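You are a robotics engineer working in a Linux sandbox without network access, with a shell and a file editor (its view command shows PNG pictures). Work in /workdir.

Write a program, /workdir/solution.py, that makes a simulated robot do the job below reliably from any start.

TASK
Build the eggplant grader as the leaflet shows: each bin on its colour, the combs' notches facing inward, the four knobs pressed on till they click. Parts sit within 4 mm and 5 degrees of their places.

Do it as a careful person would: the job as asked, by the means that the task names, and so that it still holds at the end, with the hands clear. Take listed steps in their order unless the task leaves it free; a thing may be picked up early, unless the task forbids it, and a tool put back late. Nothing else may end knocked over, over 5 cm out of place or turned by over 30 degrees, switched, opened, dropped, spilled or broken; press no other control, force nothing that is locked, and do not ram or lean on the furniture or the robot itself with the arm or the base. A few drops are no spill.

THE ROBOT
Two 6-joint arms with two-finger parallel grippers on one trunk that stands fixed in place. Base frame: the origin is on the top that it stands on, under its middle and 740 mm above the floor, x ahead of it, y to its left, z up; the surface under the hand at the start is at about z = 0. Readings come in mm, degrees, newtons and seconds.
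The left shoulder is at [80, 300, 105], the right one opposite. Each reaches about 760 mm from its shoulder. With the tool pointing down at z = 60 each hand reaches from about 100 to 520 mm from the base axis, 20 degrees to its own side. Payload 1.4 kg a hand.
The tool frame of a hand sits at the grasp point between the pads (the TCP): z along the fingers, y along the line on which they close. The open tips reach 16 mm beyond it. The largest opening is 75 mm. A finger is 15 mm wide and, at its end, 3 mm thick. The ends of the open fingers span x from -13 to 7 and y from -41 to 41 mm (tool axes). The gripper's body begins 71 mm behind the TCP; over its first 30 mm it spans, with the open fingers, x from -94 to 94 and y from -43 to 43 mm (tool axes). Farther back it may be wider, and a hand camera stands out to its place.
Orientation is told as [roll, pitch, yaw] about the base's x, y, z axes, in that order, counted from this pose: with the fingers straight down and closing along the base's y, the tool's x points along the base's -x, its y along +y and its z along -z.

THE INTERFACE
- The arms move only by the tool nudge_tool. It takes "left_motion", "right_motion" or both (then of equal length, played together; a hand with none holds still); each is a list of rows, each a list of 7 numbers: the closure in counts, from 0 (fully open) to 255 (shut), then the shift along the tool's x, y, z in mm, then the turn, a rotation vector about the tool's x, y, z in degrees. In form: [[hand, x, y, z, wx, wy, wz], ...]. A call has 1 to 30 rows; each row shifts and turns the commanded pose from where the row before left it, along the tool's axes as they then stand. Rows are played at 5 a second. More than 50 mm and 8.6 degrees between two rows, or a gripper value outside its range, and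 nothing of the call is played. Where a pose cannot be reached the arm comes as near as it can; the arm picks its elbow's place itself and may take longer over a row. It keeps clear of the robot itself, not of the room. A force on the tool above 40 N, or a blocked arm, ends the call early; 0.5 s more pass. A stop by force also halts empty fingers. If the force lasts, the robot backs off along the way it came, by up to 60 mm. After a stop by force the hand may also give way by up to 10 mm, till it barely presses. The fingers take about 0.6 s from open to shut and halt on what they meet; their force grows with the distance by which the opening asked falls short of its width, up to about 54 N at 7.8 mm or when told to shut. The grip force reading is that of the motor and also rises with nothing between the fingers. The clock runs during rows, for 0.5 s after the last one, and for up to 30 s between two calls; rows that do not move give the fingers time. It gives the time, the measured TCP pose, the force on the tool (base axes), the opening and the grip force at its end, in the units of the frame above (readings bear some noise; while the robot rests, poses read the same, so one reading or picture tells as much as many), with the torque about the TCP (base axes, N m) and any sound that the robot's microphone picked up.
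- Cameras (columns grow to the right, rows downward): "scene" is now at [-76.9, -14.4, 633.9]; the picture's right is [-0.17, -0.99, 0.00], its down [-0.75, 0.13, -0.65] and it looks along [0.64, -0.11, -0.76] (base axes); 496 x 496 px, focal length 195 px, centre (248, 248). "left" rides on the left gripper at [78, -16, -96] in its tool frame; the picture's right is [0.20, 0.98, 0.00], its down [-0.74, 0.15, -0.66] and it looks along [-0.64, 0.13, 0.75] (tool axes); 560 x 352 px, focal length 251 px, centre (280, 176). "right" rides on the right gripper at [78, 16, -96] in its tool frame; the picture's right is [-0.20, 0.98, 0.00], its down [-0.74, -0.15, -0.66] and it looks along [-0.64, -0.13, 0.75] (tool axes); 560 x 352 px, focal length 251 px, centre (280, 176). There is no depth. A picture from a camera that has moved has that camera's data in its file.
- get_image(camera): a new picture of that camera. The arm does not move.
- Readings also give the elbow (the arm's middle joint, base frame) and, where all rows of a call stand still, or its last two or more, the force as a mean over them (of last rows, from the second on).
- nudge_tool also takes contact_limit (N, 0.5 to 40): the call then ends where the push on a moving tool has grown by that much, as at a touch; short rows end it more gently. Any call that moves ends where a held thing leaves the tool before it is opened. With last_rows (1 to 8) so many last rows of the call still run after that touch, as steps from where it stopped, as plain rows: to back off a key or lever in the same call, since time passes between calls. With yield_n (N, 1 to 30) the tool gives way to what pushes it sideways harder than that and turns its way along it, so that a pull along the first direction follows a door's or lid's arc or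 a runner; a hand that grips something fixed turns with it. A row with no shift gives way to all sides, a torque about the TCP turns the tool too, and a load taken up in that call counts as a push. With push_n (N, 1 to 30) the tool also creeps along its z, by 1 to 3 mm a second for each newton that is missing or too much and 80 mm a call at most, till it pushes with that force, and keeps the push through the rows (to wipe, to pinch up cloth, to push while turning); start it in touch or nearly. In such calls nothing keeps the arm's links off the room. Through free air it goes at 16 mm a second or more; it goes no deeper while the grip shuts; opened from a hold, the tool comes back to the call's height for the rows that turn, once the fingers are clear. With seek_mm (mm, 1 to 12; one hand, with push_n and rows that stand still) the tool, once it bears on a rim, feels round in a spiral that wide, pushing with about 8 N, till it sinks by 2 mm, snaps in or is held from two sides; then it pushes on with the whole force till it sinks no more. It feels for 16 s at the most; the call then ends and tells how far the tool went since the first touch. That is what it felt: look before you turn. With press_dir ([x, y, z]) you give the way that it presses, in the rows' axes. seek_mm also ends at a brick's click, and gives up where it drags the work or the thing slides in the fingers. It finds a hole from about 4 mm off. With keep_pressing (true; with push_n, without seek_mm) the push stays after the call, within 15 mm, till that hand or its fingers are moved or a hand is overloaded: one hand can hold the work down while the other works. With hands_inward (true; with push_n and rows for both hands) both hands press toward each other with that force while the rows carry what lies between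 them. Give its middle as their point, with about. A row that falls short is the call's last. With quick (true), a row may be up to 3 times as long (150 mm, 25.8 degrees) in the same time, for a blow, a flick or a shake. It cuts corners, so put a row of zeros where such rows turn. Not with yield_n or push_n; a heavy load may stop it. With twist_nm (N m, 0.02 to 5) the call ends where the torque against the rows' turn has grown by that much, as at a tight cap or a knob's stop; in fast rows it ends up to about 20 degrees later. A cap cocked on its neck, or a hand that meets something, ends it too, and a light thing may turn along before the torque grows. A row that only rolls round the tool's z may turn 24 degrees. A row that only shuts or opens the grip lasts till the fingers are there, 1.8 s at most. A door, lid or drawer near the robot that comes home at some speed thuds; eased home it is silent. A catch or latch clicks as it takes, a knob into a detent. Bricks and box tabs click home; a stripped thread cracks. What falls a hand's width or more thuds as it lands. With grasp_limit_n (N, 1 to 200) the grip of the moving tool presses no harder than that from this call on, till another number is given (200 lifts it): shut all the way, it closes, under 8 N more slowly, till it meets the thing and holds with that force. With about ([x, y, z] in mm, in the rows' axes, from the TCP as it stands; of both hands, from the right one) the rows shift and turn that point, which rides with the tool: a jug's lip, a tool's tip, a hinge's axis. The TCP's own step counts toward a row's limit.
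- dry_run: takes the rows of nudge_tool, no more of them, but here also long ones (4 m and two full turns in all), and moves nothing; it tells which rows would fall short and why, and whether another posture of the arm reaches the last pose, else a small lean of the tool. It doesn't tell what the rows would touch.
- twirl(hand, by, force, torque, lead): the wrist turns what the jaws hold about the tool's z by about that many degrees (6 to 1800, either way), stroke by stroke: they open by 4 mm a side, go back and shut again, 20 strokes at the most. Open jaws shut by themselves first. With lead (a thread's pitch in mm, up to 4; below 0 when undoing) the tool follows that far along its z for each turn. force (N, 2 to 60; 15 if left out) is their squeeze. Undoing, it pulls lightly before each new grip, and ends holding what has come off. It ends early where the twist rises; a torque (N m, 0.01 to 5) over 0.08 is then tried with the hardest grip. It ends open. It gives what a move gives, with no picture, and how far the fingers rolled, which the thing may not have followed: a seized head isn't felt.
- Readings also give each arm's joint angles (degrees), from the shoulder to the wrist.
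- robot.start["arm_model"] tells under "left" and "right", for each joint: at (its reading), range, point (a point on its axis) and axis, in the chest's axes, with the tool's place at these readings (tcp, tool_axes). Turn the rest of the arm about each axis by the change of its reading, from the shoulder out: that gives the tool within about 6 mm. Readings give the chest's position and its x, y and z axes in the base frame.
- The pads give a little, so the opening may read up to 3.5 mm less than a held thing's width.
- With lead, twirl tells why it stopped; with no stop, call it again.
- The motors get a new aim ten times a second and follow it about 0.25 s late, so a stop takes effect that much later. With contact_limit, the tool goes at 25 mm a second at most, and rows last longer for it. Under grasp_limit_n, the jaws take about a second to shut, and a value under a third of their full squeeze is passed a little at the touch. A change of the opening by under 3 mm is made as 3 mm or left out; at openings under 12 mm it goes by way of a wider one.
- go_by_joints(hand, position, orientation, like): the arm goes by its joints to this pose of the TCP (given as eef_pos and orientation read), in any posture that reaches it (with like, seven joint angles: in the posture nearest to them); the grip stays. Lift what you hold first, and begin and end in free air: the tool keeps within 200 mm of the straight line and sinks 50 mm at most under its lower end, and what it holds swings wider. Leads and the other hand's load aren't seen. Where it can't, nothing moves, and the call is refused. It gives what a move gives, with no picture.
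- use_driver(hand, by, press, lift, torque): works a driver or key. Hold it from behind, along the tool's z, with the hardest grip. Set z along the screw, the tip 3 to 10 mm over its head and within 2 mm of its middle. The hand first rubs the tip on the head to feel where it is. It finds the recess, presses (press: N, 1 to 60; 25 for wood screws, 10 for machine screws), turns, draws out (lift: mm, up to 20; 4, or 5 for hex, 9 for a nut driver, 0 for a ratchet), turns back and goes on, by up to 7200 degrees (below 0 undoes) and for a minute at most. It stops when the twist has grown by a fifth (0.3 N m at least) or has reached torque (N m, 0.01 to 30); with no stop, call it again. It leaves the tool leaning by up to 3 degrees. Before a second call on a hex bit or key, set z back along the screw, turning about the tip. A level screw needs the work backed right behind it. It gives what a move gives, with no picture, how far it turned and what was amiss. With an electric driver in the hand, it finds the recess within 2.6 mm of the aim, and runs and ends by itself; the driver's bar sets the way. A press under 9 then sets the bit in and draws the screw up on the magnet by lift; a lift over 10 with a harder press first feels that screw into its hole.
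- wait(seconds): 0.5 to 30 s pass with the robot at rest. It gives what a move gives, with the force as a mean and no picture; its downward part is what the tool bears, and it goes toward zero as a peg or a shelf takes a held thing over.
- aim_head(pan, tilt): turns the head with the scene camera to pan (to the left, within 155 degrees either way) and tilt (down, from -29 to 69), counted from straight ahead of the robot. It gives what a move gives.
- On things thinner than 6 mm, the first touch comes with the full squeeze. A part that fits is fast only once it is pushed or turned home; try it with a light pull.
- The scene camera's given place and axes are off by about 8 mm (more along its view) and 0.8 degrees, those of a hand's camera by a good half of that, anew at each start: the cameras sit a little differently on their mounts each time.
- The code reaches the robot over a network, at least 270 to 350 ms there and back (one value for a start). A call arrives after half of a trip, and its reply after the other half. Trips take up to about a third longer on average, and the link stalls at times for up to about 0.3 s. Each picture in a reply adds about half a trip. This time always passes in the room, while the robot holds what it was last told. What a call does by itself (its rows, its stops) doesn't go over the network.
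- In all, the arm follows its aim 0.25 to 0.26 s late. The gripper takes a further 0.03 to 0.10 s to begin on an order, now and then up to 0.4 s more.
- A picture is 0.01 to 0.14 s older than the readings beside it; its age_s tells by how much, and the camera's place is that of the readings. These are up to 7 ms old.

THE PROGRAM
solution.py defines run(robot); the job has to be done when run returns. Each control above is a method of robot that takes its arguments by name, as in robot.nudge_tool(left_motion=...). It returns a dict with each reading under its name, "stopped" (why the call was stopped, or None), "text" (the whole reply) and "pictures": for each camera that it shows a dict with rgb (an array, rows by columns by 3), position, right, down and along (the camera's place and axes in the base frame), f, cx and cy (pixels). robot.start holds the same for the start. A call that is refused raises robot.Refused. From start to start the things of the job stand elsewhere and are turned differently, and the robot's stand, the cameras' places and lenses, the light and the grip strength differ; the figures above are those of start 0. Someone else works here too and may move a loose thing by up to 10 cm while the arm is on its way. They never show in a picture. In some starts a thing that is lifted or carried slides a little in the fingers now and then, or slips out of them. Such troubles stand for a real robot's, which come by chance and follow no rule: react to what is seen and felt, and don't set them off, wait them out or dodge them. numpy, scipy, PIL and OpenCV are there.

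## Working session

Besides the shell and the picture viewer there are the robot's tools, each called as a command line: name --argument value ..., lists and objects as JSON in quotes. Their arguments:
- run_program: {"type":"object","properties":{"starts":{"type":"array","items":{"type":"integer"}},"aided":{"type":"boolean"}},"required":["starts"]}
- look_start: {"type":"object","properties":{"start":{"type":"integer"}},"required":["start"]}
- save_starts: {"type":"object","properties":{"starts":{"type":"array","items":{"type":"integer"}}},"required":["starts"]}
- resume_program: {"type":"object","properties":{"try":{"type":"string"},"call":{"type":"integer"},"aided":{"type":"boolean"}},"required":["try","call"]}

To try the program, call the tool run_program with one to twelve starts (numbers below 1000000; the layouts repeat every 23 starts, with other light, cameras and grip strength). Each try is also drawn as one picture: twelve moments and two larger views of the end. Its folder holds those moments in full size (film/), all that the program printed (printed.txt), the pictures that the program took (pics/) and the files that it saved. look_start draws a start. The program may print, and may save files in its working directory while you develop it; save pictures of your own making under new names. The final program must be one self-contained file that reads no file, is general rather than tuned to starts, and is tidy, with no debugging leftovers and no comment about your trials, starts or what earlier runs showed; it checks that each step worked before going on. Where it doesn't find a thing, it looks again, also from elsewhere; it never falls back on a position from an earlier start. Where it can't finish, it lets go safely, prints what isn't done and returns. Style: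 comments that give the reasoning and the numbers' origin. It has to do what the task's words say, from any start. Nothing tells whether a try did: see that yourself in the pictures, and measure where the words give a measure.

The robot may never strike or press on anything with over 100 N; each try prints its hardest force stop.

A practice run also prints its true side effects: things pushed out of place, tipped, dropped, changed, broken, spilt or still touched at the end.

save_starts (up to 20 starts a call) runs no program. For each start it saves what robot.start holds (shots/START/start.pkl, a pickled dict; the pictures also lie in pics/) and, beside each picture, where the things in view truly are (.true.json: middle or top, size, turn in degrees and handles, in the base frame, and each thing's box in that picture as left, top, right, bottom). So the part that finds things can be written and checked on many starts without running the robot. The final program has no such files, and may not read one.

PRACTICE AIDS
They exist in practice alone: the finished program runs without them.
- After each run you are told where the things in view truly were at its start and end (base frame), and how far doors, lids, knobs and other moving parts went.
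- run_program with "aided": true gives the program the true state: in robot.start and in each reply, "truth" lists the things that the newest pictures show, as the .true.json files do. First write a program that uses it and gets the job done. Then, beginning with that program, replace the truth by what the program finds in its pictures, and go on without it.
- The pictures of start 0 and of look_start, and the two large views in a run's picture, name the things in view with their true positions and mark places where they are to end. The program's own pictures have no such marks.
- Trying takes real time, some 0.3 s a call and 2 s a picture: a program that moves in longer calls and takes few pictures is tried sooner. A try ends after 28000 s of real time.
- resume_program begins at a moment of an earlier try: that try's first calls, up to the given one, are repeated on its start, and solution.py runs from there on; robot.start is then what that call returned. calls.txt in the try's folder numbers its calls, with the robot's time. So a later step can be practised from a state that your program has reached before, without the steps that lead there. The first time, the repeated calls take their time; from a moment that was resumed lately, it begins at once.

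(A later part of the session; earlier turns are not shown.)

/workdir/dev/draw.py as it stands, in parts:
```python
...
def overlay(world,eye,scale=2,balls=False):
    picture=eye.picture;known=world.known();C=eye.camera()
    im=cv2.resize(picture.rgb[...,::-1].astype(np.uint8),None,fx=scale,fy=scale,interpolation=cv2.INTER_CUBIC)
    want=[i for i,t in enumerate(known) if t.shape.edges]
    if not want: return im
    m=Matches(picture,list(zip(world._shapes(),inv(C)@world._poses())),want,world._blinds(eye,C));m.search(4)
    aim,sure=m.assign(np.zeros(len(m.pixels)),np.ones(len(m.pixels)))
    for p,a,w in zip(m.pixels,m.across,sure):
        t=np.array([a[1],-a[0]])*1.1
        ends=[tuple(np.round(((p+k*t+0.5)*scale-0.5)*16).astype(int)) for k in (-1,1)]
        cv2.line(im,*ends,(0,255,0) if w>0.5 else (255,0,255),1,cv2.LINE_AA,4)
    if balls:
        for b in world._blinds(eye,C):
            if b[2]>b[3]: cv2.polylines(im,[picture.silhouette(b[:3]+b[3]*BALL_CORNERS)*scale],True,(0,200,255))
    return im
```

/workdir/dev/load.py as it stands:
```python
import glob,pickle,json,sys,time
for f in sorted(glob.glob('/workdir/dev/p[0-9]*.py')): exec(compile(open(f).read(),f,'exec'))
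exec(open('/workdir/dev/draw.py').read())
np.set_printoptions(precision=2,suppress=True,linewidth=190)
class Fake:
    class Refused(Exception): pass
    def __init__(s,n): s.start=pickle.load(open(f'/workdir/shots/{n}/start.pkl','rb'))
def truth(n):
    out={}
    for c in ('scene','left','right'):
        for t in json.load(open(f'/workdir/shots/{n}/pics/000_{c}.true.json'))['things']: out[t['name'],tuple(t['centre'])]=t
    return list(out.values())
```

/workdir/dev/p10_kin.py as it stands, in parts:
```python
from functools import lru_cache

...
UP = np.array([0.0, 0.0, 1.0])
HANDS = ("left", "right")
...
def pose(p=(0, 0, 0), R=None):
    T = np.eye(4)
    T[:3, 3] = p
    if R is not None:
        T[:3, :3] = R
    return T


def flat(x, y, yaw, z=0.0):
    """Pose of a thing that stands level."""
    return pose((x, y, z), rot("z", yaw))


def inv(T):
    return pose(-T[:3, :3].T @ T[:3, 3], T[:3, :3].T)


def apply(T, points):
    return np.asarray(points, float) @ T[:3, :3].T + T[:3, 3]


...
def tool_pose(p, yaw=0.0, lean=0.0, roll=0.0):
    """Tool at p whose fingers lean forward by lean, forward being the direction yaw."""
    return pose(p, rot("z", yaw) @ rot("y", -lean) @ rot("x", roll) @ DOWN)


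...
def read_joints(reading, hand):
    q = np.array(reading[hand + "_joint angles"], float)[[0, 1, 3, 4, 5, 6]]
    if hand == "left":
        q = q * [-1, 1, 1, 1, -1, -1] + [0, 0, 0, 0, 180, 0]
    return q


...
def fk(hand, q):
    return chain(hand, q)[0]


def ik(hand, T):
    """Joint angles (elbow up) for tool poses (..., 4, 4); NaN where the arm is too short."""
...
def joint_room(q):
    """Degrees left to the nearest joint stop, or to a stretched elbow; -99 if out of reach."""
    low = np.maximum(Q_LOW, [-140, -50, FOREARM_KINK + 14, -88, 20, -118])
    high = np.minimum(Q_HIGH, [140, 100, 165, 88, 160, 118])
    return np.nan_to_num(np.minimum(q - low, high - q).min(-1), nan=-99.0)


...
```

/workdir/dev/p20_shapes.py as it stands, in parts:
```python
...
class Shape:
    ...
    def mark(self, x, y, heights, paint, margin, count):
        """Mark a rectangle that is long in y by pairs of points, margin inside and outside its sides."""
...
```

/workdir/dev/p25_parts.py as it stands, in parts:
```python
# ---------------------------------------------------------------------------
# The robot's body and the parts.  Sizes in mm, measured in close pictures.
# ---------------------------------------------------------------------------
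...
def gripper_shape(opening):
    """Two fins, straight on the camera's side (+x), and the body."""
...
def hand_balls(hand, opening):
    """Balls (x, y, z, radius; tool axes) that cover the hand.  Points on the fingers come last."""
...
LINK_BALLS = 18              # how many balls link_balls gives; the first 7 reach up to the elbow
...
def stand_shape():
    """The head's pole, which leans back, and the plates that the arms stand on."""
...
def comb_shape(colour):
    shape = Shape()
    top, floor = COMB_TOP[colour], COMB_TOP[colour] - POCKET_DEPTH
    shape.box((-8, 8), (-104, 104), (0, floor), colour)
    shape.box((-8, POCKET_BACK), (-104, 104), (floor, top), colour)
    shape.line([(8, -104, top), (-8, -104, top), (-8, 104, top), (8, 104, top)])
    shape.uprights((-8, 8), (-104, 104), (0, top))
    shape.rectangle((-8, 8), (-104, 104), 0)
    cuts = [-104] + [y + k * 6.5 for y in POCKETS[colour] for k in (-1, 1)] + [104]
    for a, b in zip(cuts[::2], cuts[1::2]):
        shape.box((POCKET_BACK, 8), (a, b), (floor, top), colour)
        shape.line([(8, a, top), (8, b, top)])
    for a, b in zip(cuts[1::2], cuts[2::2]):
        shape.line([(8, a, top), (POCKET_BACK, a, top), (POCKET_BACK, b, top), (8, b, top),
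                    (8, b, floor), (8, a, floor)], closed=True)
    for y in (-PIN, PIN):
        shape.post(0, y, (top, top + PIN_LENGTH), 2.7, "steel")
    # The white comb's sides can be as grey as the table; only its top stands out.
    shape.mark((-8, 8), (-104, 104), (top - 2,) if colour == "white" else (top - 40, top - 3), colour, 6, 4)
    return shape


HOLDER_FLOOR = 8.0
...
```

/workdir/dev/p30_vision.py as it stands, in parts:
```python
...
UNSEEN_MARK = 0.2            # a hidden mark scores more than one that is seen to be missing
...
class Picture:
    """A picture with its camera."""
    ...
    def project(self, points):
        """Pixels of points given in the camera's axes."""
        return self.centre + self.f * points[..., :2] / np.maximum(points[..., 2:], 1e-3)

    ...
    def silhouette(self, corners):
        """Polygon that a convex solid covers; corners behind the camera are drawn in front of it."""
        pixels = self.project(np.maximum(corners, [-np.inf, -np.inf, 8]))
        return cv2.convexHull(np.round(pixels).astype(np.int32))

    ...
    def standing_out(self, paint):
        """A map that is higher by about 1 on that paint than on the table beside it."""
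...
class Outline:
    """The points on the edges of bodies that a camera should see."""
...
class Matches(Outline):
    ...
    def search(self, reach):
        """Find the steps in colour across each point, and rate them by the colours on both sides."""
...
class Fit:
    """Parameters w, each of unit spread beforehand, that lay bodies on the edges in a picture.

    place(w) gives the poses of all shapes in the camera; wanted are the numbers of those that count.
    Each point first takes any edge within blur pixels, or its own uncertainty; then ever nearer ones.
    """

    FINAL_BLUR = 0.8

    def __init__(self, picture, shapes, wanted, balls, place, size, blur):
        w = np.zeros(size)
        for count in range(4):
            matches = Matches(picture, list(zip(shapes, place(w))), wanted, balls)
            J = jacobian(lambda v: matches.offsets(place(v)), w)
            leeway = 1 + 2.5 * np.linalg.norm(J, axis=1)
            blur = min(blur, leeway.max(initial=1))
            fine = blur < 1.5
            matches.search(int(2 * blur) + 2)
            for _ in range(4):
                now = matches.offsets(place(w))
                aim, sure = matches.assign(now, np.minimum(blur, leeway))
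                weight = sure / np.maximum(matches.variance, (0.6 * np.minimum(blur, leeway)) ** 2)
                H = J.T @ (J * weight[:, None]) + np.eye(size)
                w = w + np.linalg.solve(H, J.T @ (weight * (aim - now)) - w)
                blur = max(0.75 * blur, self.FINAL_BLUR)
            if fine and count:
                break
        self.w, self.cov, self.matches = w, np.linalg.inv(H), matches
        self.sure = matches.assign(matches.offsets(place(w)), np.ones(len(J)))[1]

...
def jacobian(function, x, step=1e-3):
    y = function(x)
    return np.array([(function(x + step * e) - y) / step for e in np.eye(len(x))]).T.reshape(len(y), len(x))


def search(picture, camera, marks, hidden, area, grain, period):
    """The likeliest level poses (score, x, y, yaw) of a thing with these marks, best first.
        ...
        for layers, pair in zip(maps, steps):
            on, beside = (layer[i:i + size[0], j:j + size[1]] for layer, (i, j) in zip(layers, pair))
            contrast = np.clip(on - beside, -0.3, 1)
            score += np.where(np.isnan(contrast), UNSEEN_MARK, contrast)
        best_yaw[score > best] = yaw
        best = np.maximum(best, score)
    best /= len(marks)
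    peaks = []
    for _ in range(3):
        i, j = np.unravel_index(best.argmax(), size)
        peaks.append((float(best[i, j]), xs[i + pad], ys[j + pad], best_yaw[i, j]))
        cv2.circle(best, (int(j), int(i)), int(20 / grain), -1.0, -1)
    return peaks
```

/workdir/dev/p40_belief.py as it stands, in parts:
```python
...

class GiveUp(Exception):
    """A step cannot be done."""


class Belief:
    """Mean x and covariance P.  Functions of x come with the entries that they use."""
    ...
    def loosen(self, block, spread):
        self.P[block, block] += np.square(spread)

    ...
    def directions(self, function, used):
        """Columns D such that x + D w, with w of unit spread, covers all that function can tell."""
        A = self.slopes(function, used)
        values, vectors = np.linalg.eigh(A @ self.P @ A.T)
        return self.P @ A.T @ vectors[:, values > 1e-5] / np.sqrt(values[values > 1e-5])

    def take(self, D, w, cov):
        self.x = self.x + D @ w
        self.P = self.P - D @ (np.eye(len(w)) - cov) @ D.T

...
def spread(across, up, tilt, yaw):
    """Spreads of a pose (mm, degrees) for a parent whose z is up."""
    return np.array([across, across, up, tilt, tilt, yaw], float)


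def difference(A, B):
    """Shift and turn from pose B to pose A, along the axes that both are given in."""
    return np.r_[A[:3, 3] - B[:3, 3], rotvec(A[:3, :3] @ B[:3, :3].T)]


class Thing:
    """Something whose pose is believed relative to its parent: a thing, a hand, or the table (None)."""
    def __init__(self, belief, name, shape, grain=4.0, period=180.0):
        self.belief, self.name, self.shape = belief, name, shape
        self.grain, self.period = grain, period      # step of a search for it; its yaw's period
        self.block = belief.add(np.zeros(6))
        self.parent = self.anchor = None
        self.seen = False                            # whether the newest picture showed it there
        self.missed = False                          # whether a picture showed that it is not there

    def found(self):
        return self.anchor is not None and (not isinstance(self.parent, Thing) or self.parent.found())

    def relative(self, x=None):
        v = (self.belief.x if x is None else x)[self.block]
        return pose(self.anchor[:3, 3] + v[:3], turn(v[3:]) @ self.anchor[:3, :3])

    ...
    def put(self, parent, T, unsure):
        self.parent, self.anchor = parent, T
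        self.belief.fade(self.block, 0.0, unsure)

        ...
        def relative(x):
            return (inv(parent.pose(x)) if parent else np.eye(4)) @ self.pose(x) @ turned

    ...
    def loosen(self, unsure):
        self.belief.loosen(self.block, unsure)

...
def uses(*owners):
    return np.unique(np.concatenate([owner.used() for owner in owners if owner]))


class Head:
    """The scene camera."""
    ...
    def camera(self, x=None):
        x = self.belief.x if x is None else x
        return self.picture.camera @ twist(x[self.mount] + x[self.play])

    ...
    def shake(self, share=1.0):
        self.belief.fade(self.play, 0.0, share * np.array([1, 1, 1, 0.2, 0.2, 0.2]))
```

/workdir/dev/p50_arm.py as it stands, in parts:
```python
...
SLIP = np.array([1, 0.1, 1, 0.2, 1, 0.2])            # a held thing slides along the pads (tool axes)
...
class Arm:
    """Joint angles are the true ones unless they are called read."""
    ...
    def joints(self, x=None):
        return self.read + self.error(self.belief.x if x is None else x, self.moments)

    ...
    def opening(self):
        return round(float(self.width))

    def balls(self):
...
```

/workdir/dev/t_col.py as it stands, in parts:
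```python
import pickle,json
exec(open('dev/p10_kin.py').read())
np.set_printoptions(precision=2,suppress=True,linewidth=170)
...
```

View /workdir/v/a.png

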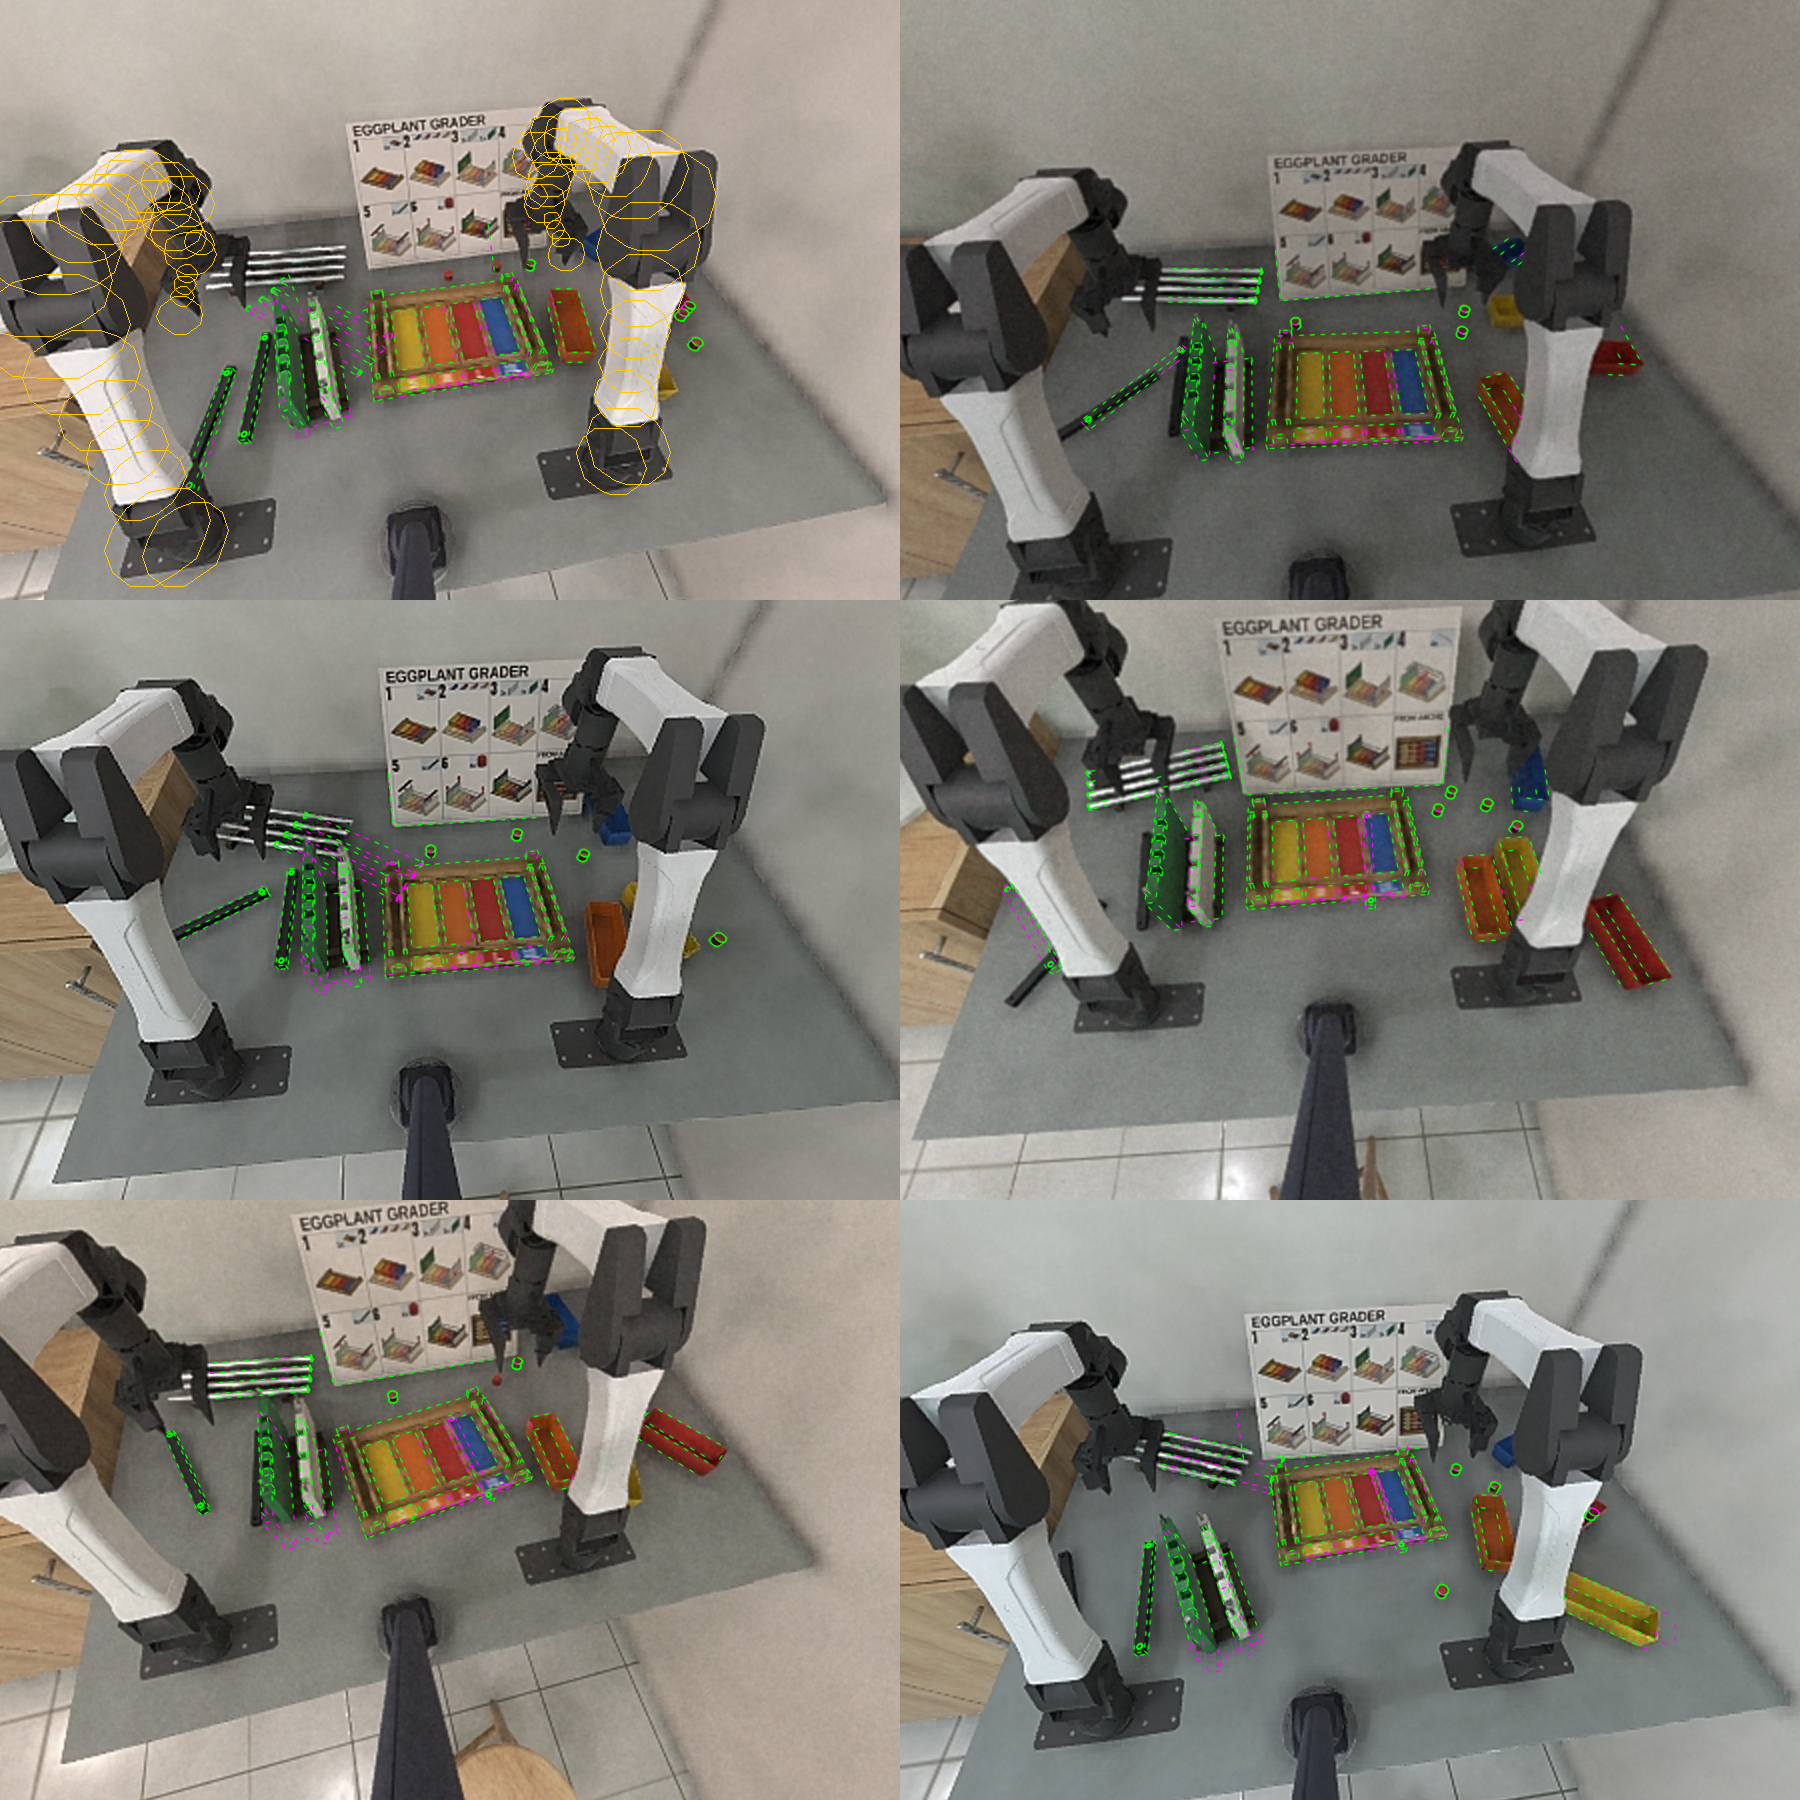

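```bash
cd /workdir && df -h /workdir | tail -1 && python3 - <<'E'
s=open('dev/p30_vision.py').read()
s=s.replace('''    def __init__(self, picture, shapes, wanted, balls, place, size, blur):
        w = np.zeros(size)
''','''    def __init__(self, picture, shapes, wanted, balls, place, w, blur):
        size = len(w)
''')
s=s.replace('''    """Parameters w, each of unit spread beforehand, that lay bodies on the edges in a picture.
''','''    """Parameters w, of unit spread about 0 beforehand, that lay bodies on the edges in a picture.
''')
s=s.replace("    for _ in range(3):\n        i, j = np.unravel_index","    for _ in range(5):\n        i, j = np.unravel_index")
s=s.replace("int(20 / grain)","int(14 / grain)")
s+='''

def best_guess(picture, marks, place, size, random):
    """Parameters w, of unit spread, for which the pose place(w) lays marks on their paint.

    Coarser than a Fit but not misled by the wrong edges: it draws ever closer around the best draws.
    """
    points = np.array([[point + np.mean(heights) * UP for point in pair] for _, heights, *pair in marks])
    paints = np.array([mark[0] for mark in marks])
    maps = {paint: cv2.GaussianBlur(picture.standing_out(paint).astype(np.float32), (0, 0), 2) for paint in set(paints)}

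    def pixels(w):
        return picture.project(apply(place(w), points)).ravel()

    mean, width = np.zeros(size), 1.3 * np.eye(size)
    for _ in range(5):
        steps = random.normal(size=(1500, size)) @ width.T
        at = (pixels(mean) + steps @ jacobian(pixels, mean).T).reshape(len(steps), -1, 2, 2).astype(np.float32)
        score = -0.05 * ((mean + steps) ** 2).sum(1)
        for paint, values in maps.items():
            on, beside = (cv2.remap(values, *np.moveaxis(at[:, paints == paint, k], -1, 0), cv2.INTER_LINEAR,
                                    borderValue=np.nan) for k in (0, 1))
            score += np.nan_to_num(np.clip(on - beside, -0.3, 1), nan=UNSEEN_MARK).sum(1)
        best = steps[np.argsort(-score)[:40]]
        mean, width = mean + best.mean(0), np.linalg.cholesky(np.cov(best.T) + 1e-3 * np.eye(size))
    return mean
'''
open('dev/p30_vision.py','w').write(s)

s=open('dev/p25_parts.py').read()
s=s.replace('''    shape.mark((-8, 8), (-104, 104), (top - 2,) if colour == "white" else (top - 40, top - 3), colour, 6, 4)
''','''    shape.mark((-8, 8), (-104, 104), (top - 2,) if colour == "white" else (top - 40, top - 3), colour, 6, 4)
    if colour == "green":
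        shape.marks += [(colour, (12, top - 3), (0, k * 96, 0), (0, k * 112, 0)) for k in (-1, 1, -1, 1)]
''')
open('dev/p25_parts.py','w').write(s)

s=open('dev/p50_arm.py').read()
s=s.replace('''        return round(float(self.width))
''','''        return round(4 * float(self.width)) / 4

    @contextmanager
    def imagined_at(self, q):
        """For as long as this lasts, believe that the joints are at q."""
        read, self.read = self.read, self.read + q - self.joints()
        try:
            yield
        finally:
            self.read = read
''')
open('dev/p50_arm.py','w').write(s)
s=open('dev/p10_kin.py').read()
s=s.replace("from functools import lru_cache","from contextlib import contextmanager\nfrom functools import lru_cache")
open('dev/p10_kin.py','w').write(s)

s=open('dev/p40_belief.py').read()
s=s.replace('''class GiveUp(Exception):
    """A step cannot be done."""


''','')
s=s.replace('''        self.missed = False                          # whether a picture showed that it is not there
''','''        self.missed = False                          # whether a picture showed that it is not there
        self.confirmed = False                       # whether a hand's camera has shown it there
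''')
open('dev/p40_belief.py','w').write(s)
E
cat > dev/p60_world.py <<'E'


# ---------------------------------------------------------------------------
# The world: looking at things and finding them
# ---------------------------------------------------------------------------

TABLE_AREA = ((0, 760), (-720, 580))       # where things are searched for
FOUND_SCORE = 0.42                         # of a search; a plain view scores 0.7 and more
GOOD_SHARE = 0.55                          # of a thing's edges; a plain view shows 0.7 and more
LOOK_ALIKE = {"white": ("white", "steel"), "steel": ("white", "steel"), "black": ("black", "brown")}


class World:
    def __init__(self, robot):
        self.robot = robot
        self.belief = Belief()
        self.head = Head(self.belief, robot.start)
        self.arms = [Arm(robot, self.belief, hand, self.note) for hand in HANDS]
        self.things = []
        self.stand = stand_shape()
        self.random = np.random.default_rng(0)

    def add(self, *args, **options):
        self.things.append(Thing(self.belief, *args, **options))
        return self.things[-1]

    def note(self, reply):
        for arm in self.arms:
            arm.note(reply)

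    def other(self, arm):
        return self.arms[arm is self.arms[0]]

    def known(self):
        return [thing for thing in self.things if thing.found()]

    def family(self, thing):
        return [thing] + [t for child in self.things if child.parent is thing for t in self.family(child)]

    def save(self):
        return self.belief.x.copy(), self.belief.P.copy(), [(t.parent, t.anchor) for t in self.things]

    def restore(self, saved):
        self.belief.x, self.belief.P = saved[0].copy(), saved[1].copy()
        for thing, (parent, anchor) in zip(self.things, saved[2]):
            thing.parent, thing.anchor = parent, anchor

    # --- what a camera should see

    def _owners(self):
        return self.known() + self.arms

    def _shapes(self):
        return [t.shape for t in self.known()] + [gripper_shape(arm.opening()) for arm in self.arms] + [self.stand]

    def _poses(self):
        return np.array([owner.pose() for owner in self._owners()] + [np.eye(4)])

    def _blinds(self, eye):
        """The balls of the arms (up to the hands' bodies) that hide things from a camera, in its axes."""
        balls = np.concatenate([arm.balls()[:LINK_BALLS + 7 * (arm is not eye)] for arm in self.arms])
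        balls[:, :3] = apply(inv(eye.camera()), balls[:, :3])
        return balls[np.linalg.norm(balls[:, :3], axis=1) > balls[:, 3] + 10]

    def numbers(self, things):
        owners = self._owners()
        return [owners.index(t) for t in things]

    def outline(self, eye, things):
        return Outline(eye.picture, list(zip(self._shapes(), inv(eye.camera()) @ self._poses())),
                       self.numbers(things), self._blinds(eye))

    # --- measuring

    def snap(self, eye):
        reply = self.robot.get_image(camera=eye.name)
        self.note(reply)
        eye.picture = Picture(reply["pictures"][eye.name])

    def measure(self, eye, things, blur=12.0, guess=None):
        """Fit things to the eye's picture and believe it.  Gives support(things), as of a Fit.

        guess(place, size) may tell where the fit begins; place(w) is the first thing's pose in the camera.
        """
        belief, wanted, poses = self.belief, self.numbers(things), self._poses()
        moving = list(things) + [eye] * (eye in self.arms)

        def place(x):
            poses[self.numbers(moving)] = [owner.pose(x) for owner in moving]
            return inv(eye.camera(x)) @ poses

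        before = place(belief.x)
        D = belief.directions(lambda x: np.concatenate([difference(*pair) for pair in
                                                        zip(place(x)[wanted], before[wanted])]), uses(eye, *things))
        w = guess(lambda v: place(belief.x + D @ v)[wanted[0]], D.shape[1]) if guess else np.zeros(D.shape[1])
        fit = Fit(eye.picture, self._shapes(), wanted, self._blinds(eye), lambda v: place(belief.x + D @ v), w, blur)
        belief.take(D, fit.w, fit.cov)
        return lambda some=things: fit.support(self.numbers(some))

    def best_of(self, attempts, least, enough=0.85):
        """Make attempts, each from the present belief, and keep the one that gives the most.

        If none gives more than least, the belief stays as it is and least is given.
        """
        saved = best = self.save()
        for attempt in attempts:
            value = attempt()
            if value > least:
                least, best = value, self.save()
            self.restore(saved)
            if least > enough:
                break
        self.restore(best)
        return least

    def sight_fingers(self, arm):
        """Learn from the fingers in a picture how the hand's camera sits on its mount."""
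        def attempt():
            return self.measure(arm, [arm], 8.0, lambda _, size: 0.9 * self.random.normal(size=size))()[1]

        self.snap(arm)
        return self.best_of([attempt] * 8, GOOD_SHARE) > GOOD_SHARE

    def align(self, eye, thing):
        """Measure a thing that may lie far from where the picture should show it.  Gives its share."""
        def attempt():
            count, share = self.measure(eye, family, 6.0, lambda place, size: best_guess(
                eye.picture, self._marks(thing), place, size, self.random))()
            return share * (count >= 10)

        family = self.family(thing)
        return self.best_of([attempt] * 3, GOOD_SHARE, 0.7)

    def look(self, eye):
        self.snap(eye)
        self.study(eye)

    def study(self, eye):
        """Learn from the eye's picture about all things in it, and notice those that have moved."""
        known = self.known()
        counts = np.bincount(self.outline(eye, known).body, minlength=len(known))
        for thing in known:
            thing.seen = False
        things = [t for t, count in zip(known, counts) if count >= 10]
        if not things:
            return
        saved = self.save()
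        support = self.measure(eye, things)
        if support()[1] < GOOD_SHARE:              # perhaps it is the camera that is elsewhere
            first = self.save()
            self.restore(saved)
            eye.shake(4)
            shaken, second = self.save(), self.measure(eye, things)
            if second()[1] > support()[1] + 0.1:
                support, saved = second, shaken
            else:
                self.restore(first)
        shares = {t: support([t]) for t in things}
        doubtful = [t for t in things if shares[t][1] < GOOD_SHARE]
        if doubtful:
            self.restore(saved)
            if len(doubtful) < len(things):
                self.measure(eye, [t for t in things if t not in doubtful])
        for thing in things:
            count, share = shares[thing]
            if thing in doubtful and count >= 10:
                share = self._look_closer(eye, thing)
            thing.seen = share > 0.45 and count >= 10
            thing.missed = share < 0.3 and count >= 20 or thing.missed and not thing.seen

    def _look_closer(self, eye, thing):
        """Try whether a thing has slipped or been moved.  Gives the share of its edges found."""
        def loosened(what, unsure):
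            what.loosen(unsure)
            return self.measure(eye, self.family(what))()[1] - 0.12

        def searched():
            return self.find(eye, root, reach=150) - 0.15

        root = thing
        while isinstance(root.parent, Thing):
            root = root.parent
        attempts = [lambda: self.measure(eye, [thing])()[1]]
        if thing.parent:
            attempts.append(lambda: loosened(thing, 5 * SLIP if thing.parent in self.arms else spread(4, 3, 2, 2)))
        if not root.parent:
            attempts += [lambda: loosened(root, spread(5, 0, 0, 3)), searched]
        return self.best_of(attempts, 0.4, GOOD_SHARE) if attempts else 0

    # --- searching

    def _marks(self, thing):
        """The marks of a thing and of what lies on it, in its axes."""
        return [(paint, heights, *apply(inv(thing_pose) @ T, pair))
                for thing_pose, T, member in self._members(thing) for paint, heights, *pair in member.shape.marks]

    def _hidden(self, eye, family):
        """Gives hidden(paint, height): the pixels where other things may hide or mimic such a mark."""
        picture, to_camera = eye.picture, inv(eye.camera())
        robot = np.zeros((picture.height, picture.width), np.uint8)
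        for ball in self._blinds(eye):
            if ball[2] > ball[3] / 2:
                cv2.fillConvexPoly(robot, picture.silhouette(ball[:3] + ball[3] * BALL_CORNERS), 1)
        owners = self.known() + [None] * 3
        solids = [(owner, PAINTS[paint], apply(T, corners))
                  for owner, shape, T in zip(owners, self._shapes(), self._poses()) if owner not in family
                  for corners, paint in zip(shape.corners, shape.paints)]

        def hidden(paint, height):
            mask = robot.copy()
            for owner, other, corners in solids:
                if owner is None or other in LOOK_ALIKE.get(paint, (paint,)) or corners[:, 2].max() > height + 15:
                    seen = apply(to_camera, corners)
                    if seen[:, 2].max() > 10:
                        cv2.fillConvexPoly(mask, picture.silhouette(seen), 1)
            return cv2.dilate(mask, np.ones((5, 5), np.uint8)) > 0

        return hidden

    def candidates(self, eye, thing, reach=None):
        """Search the eye's picture for a thing on the table, with what lies on it: [(score, pose)]."""
        height = -thing.shape.low[2]
        marks = [(paint, heights, on + height * UP, beside + height * UP) for paint, heights, on, beside in self._marks(thing)]
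        area = [(c - reach, c + reach) for c in thing.pose()[:2, 3]] if reach else TABLE_AREA
        peaks = search(eye.picture, eye.camera(), marks, self._hidden(eye, self.family(thing)), area,
                       thing.grain, thing.period)
        return [(score, flat(x, y, yaw, height)) for score, x, y, yaw in peaks]

    def find(self, eye, thing, reach=None, least=FOUND_SCORE):
        """Search for a thing, and believe the place that shows most of its edges.  Gives that share, or 0."""
        def attempt(score, T):
            thing.put(None, T, spread(15, 0.1, 0.05, 6))
            size = eye.picture.f / np.linalg.norm(eye.camera()[:3, 3] - T[:3, 3])      # pixels a mm
            count, share = self.measure(eye, self.family(thing), max(2.0, 1.5 * thing.grain * size))()
            return (share - (peaks[0][0] - score)) * (count >= 8)

        peaks = self.candidates(eye, thing, reach)
        share = self.best_of([partial(attempt, *peak) for peak in peaks if peak[0] > least], 0.5)
        if share <= 0.5:
            return 0.0
        thing.seen, thing.missed = True, False
        return share
E
python3 - <<'E'
s=open('/workdir/dev/p60_world.py').read()
s=s.replace('''        return [(paint, heights, *apply(inv(thing_pose) @ T, pair))
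                for thing_pose, T, member in self._members(thing) for paint, heights, *pair in member.shape.marks]
''','''        marks = [(paint, heights, *np.array(pair, float)) for paint, heights, *pair in thing.shape.marks]
        return marks + [(paint, heights, *apply(child.relative(), pair)) for child in self.things
                        if child.parent is thing for paint, heights, *pair in self._marks(child)]
''')
s=s.replace('''        return self.best_of(attempts, 0.4, GOOD_SHARE) if attempts else 0
''','''        return self.best_of(attempts, 0.4, GOOD_SHARE)
''')
s=s.replace('''        If none gives more than least, the belief stays as it is and least is given.
        """
        saved = best = self.save()
        for attempt in attempts:
            value = attempt()
            if value > least:
                least, best = value, self.save()
            self.restore(saved)
            if least > enough:
                break
        self.restore(best)
        return least
''','''        Gives that much.  If it is no more than least, the belief stays as it was.
        """
        saved = best = self.save()
        most = 0.0
        for attempt in attempts:
            value = attempt()
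            if value > max(most, least):
                best = self.save()
            most = max(most, value)
            self.restore(saved)
            if most > enough:
                break
        self.restore(best)
        return most
''')
open('/workdir/dev/p60_world.py','w').write(s)
s=open('/workdir/dev/p10_kin.py').read()
s=s.replace("import lru_cache","import lru_cache, partial")
open('/workdir/dev/p10_kin.py','w').write(s)
s=open('/workdir/dev/draw.py').read()
s=s.replace("_blinds(eye,C)","_blinds(eye)")
open('/workdir/dev/draw.py','w').write(s)
E
cat > /tmp/t.py <<'E'
exec(open('/workdir/dev/load.py').read())
for r,z,l in [(230,260,45),(200,260,45),(200,250,40),(260,280,55),(180,240,35)]:
    q=ik('right',tool_pose((60+r,-300,z),0,l));print(r,z,l,q,joint_room(q))
st=Fake(0).start;q0=read_joints(st,'right');q1=ik('right',tool_pose((270,-300,255),0,45))
hb=hand_balls('right',75)
for s in np.linspace(0,1,6):
    T=fk('right',q0+s*(q1-q0));print(T[:3,3],apply(T,hb[0,:3]))
print(sorted({tuple(np.round(Fake(s).start['head pan, tilt'])) for s in range(23)}))
E
python3 /tmp/t.py;  python3 dev/t_find.py 0 2 6 7 12 15 | sed 's/ [-0-9.]*\/[-0-9.]* d/:/g'
```

```text
/dev/vda        252G  1.9G   80G   3% /
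230 260 45 [  0.   -32.69 104.4   63.29  90.    -0.  ] 17.306414146685633
200 260 45 [  0.   -38.09 105.85  67.24  90.    -0.  ] 11.906695964056617
200 250 40 [  0.   -34.71 104.67  70.05  90.    -0.  ] 15.286376594066517
260 280 55 [  0.   -34.02 106.74  52.28  90.    -0.  ] 15.975179803698083
180 240 35 [  0.   -34.93 104.8   75.13  90.    -0.  ] 12.870819194304104
[ 397.02 -296.84  121.63] [ 311.66 -281.35  231.81]
[ 378.59 -297.57  161.93] [ 276.59 -282.07  256.9 ]
[ 354.88 -298.28  195.84] [ 238.9  -282.71  273.12]
[ 327.67 -298.93  222.72] [ 200.76 -283.25  280.27]
[ 298.78 -299.5   242.35] [ 164.27 -283.68  278.68]
[ 270. -300.  255.] [ 131.41 -284.    269.14]
[(np.float64(-17.0), np.float64(49.0)), (np.float64(-16.0), np.float64(53.0)), (np.float64(-15.0), np.float64(60.0)), (np.float64(-15.0), np.float64(62.0)), (np.float64(-14.0), np.float64(59.0)), (np.float64(-14.0), np.float64(62.0)), (np.float64(-13.0), np.float64(58.0)), (np.float64(-12.0), np.float64(54.0)), (np.float64(-12.0), np.float64(57.0)), (np.float64(-10.0), np.float64(50.0)), (np.float64(-10.0), np.float64(54.0)), (np.float64(-10.0), np.float64(55.0)), (np.float64(-10.0), np.float64(64.0)), (np.float64(-9.0), np.float64(57.0)), (np.float64(-8.0), np.float64(63.0)), (np.float64(-7.0), np.float64(50.0)), (np.float64(-7.0), np.float64(52.0)), (np.float64(-7.0), np.float64(58.0)), (np.float64(-6.0), np.float64(46.0)), (np.float64(-5.0), np.float64(56.0)), (np.float64(-4.0), np.float64(50.0)), (np.float64(-4.0), np.float64(54.0)), (np.float64(-2.0), np.float64(62.0))]
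0 8s leaf:82 base:9 !yell:13 oran:9 !red:8 !blue:40 rack:16 hold:11 keep:12 keep:14 knob:9 knob:13 knob:69 knob:13
2 9s leaf:202 base:9 !yell:71 oran:7 red:71 blue:49 rack:14 hold:9 keep:10 keep:10 knob:9 knob:8 knob:198 !knob:316
6 8s leaf:66 base:8 !yell:68 !oran:14 !red:73 !blue:24 rack:15 hold:8 keep:7 keep:8 knob:9 knob:130 knob:8 knob:11
7 9s leaf:146 base:10 yell:6 oran:3 red:4 blue:6 rack:14 hold:13 keep:12 keep:76 knob:70 knob:8 knob:8 knob:6
12 8s leaf:116 base:10 !yell:22 oran:15 red:20 !blue:92 rack:8 hold:8 keep:11 !keep:70 knob:12 knob:12 !knob:309 !knob:309
15 8s leaf:124 base:15 yell:21 oran:19 !red:71 !blue:5 rack:18 hold:15 keep:18 !keep:77 knob:167 knob:17 knob:18 knob:99
```

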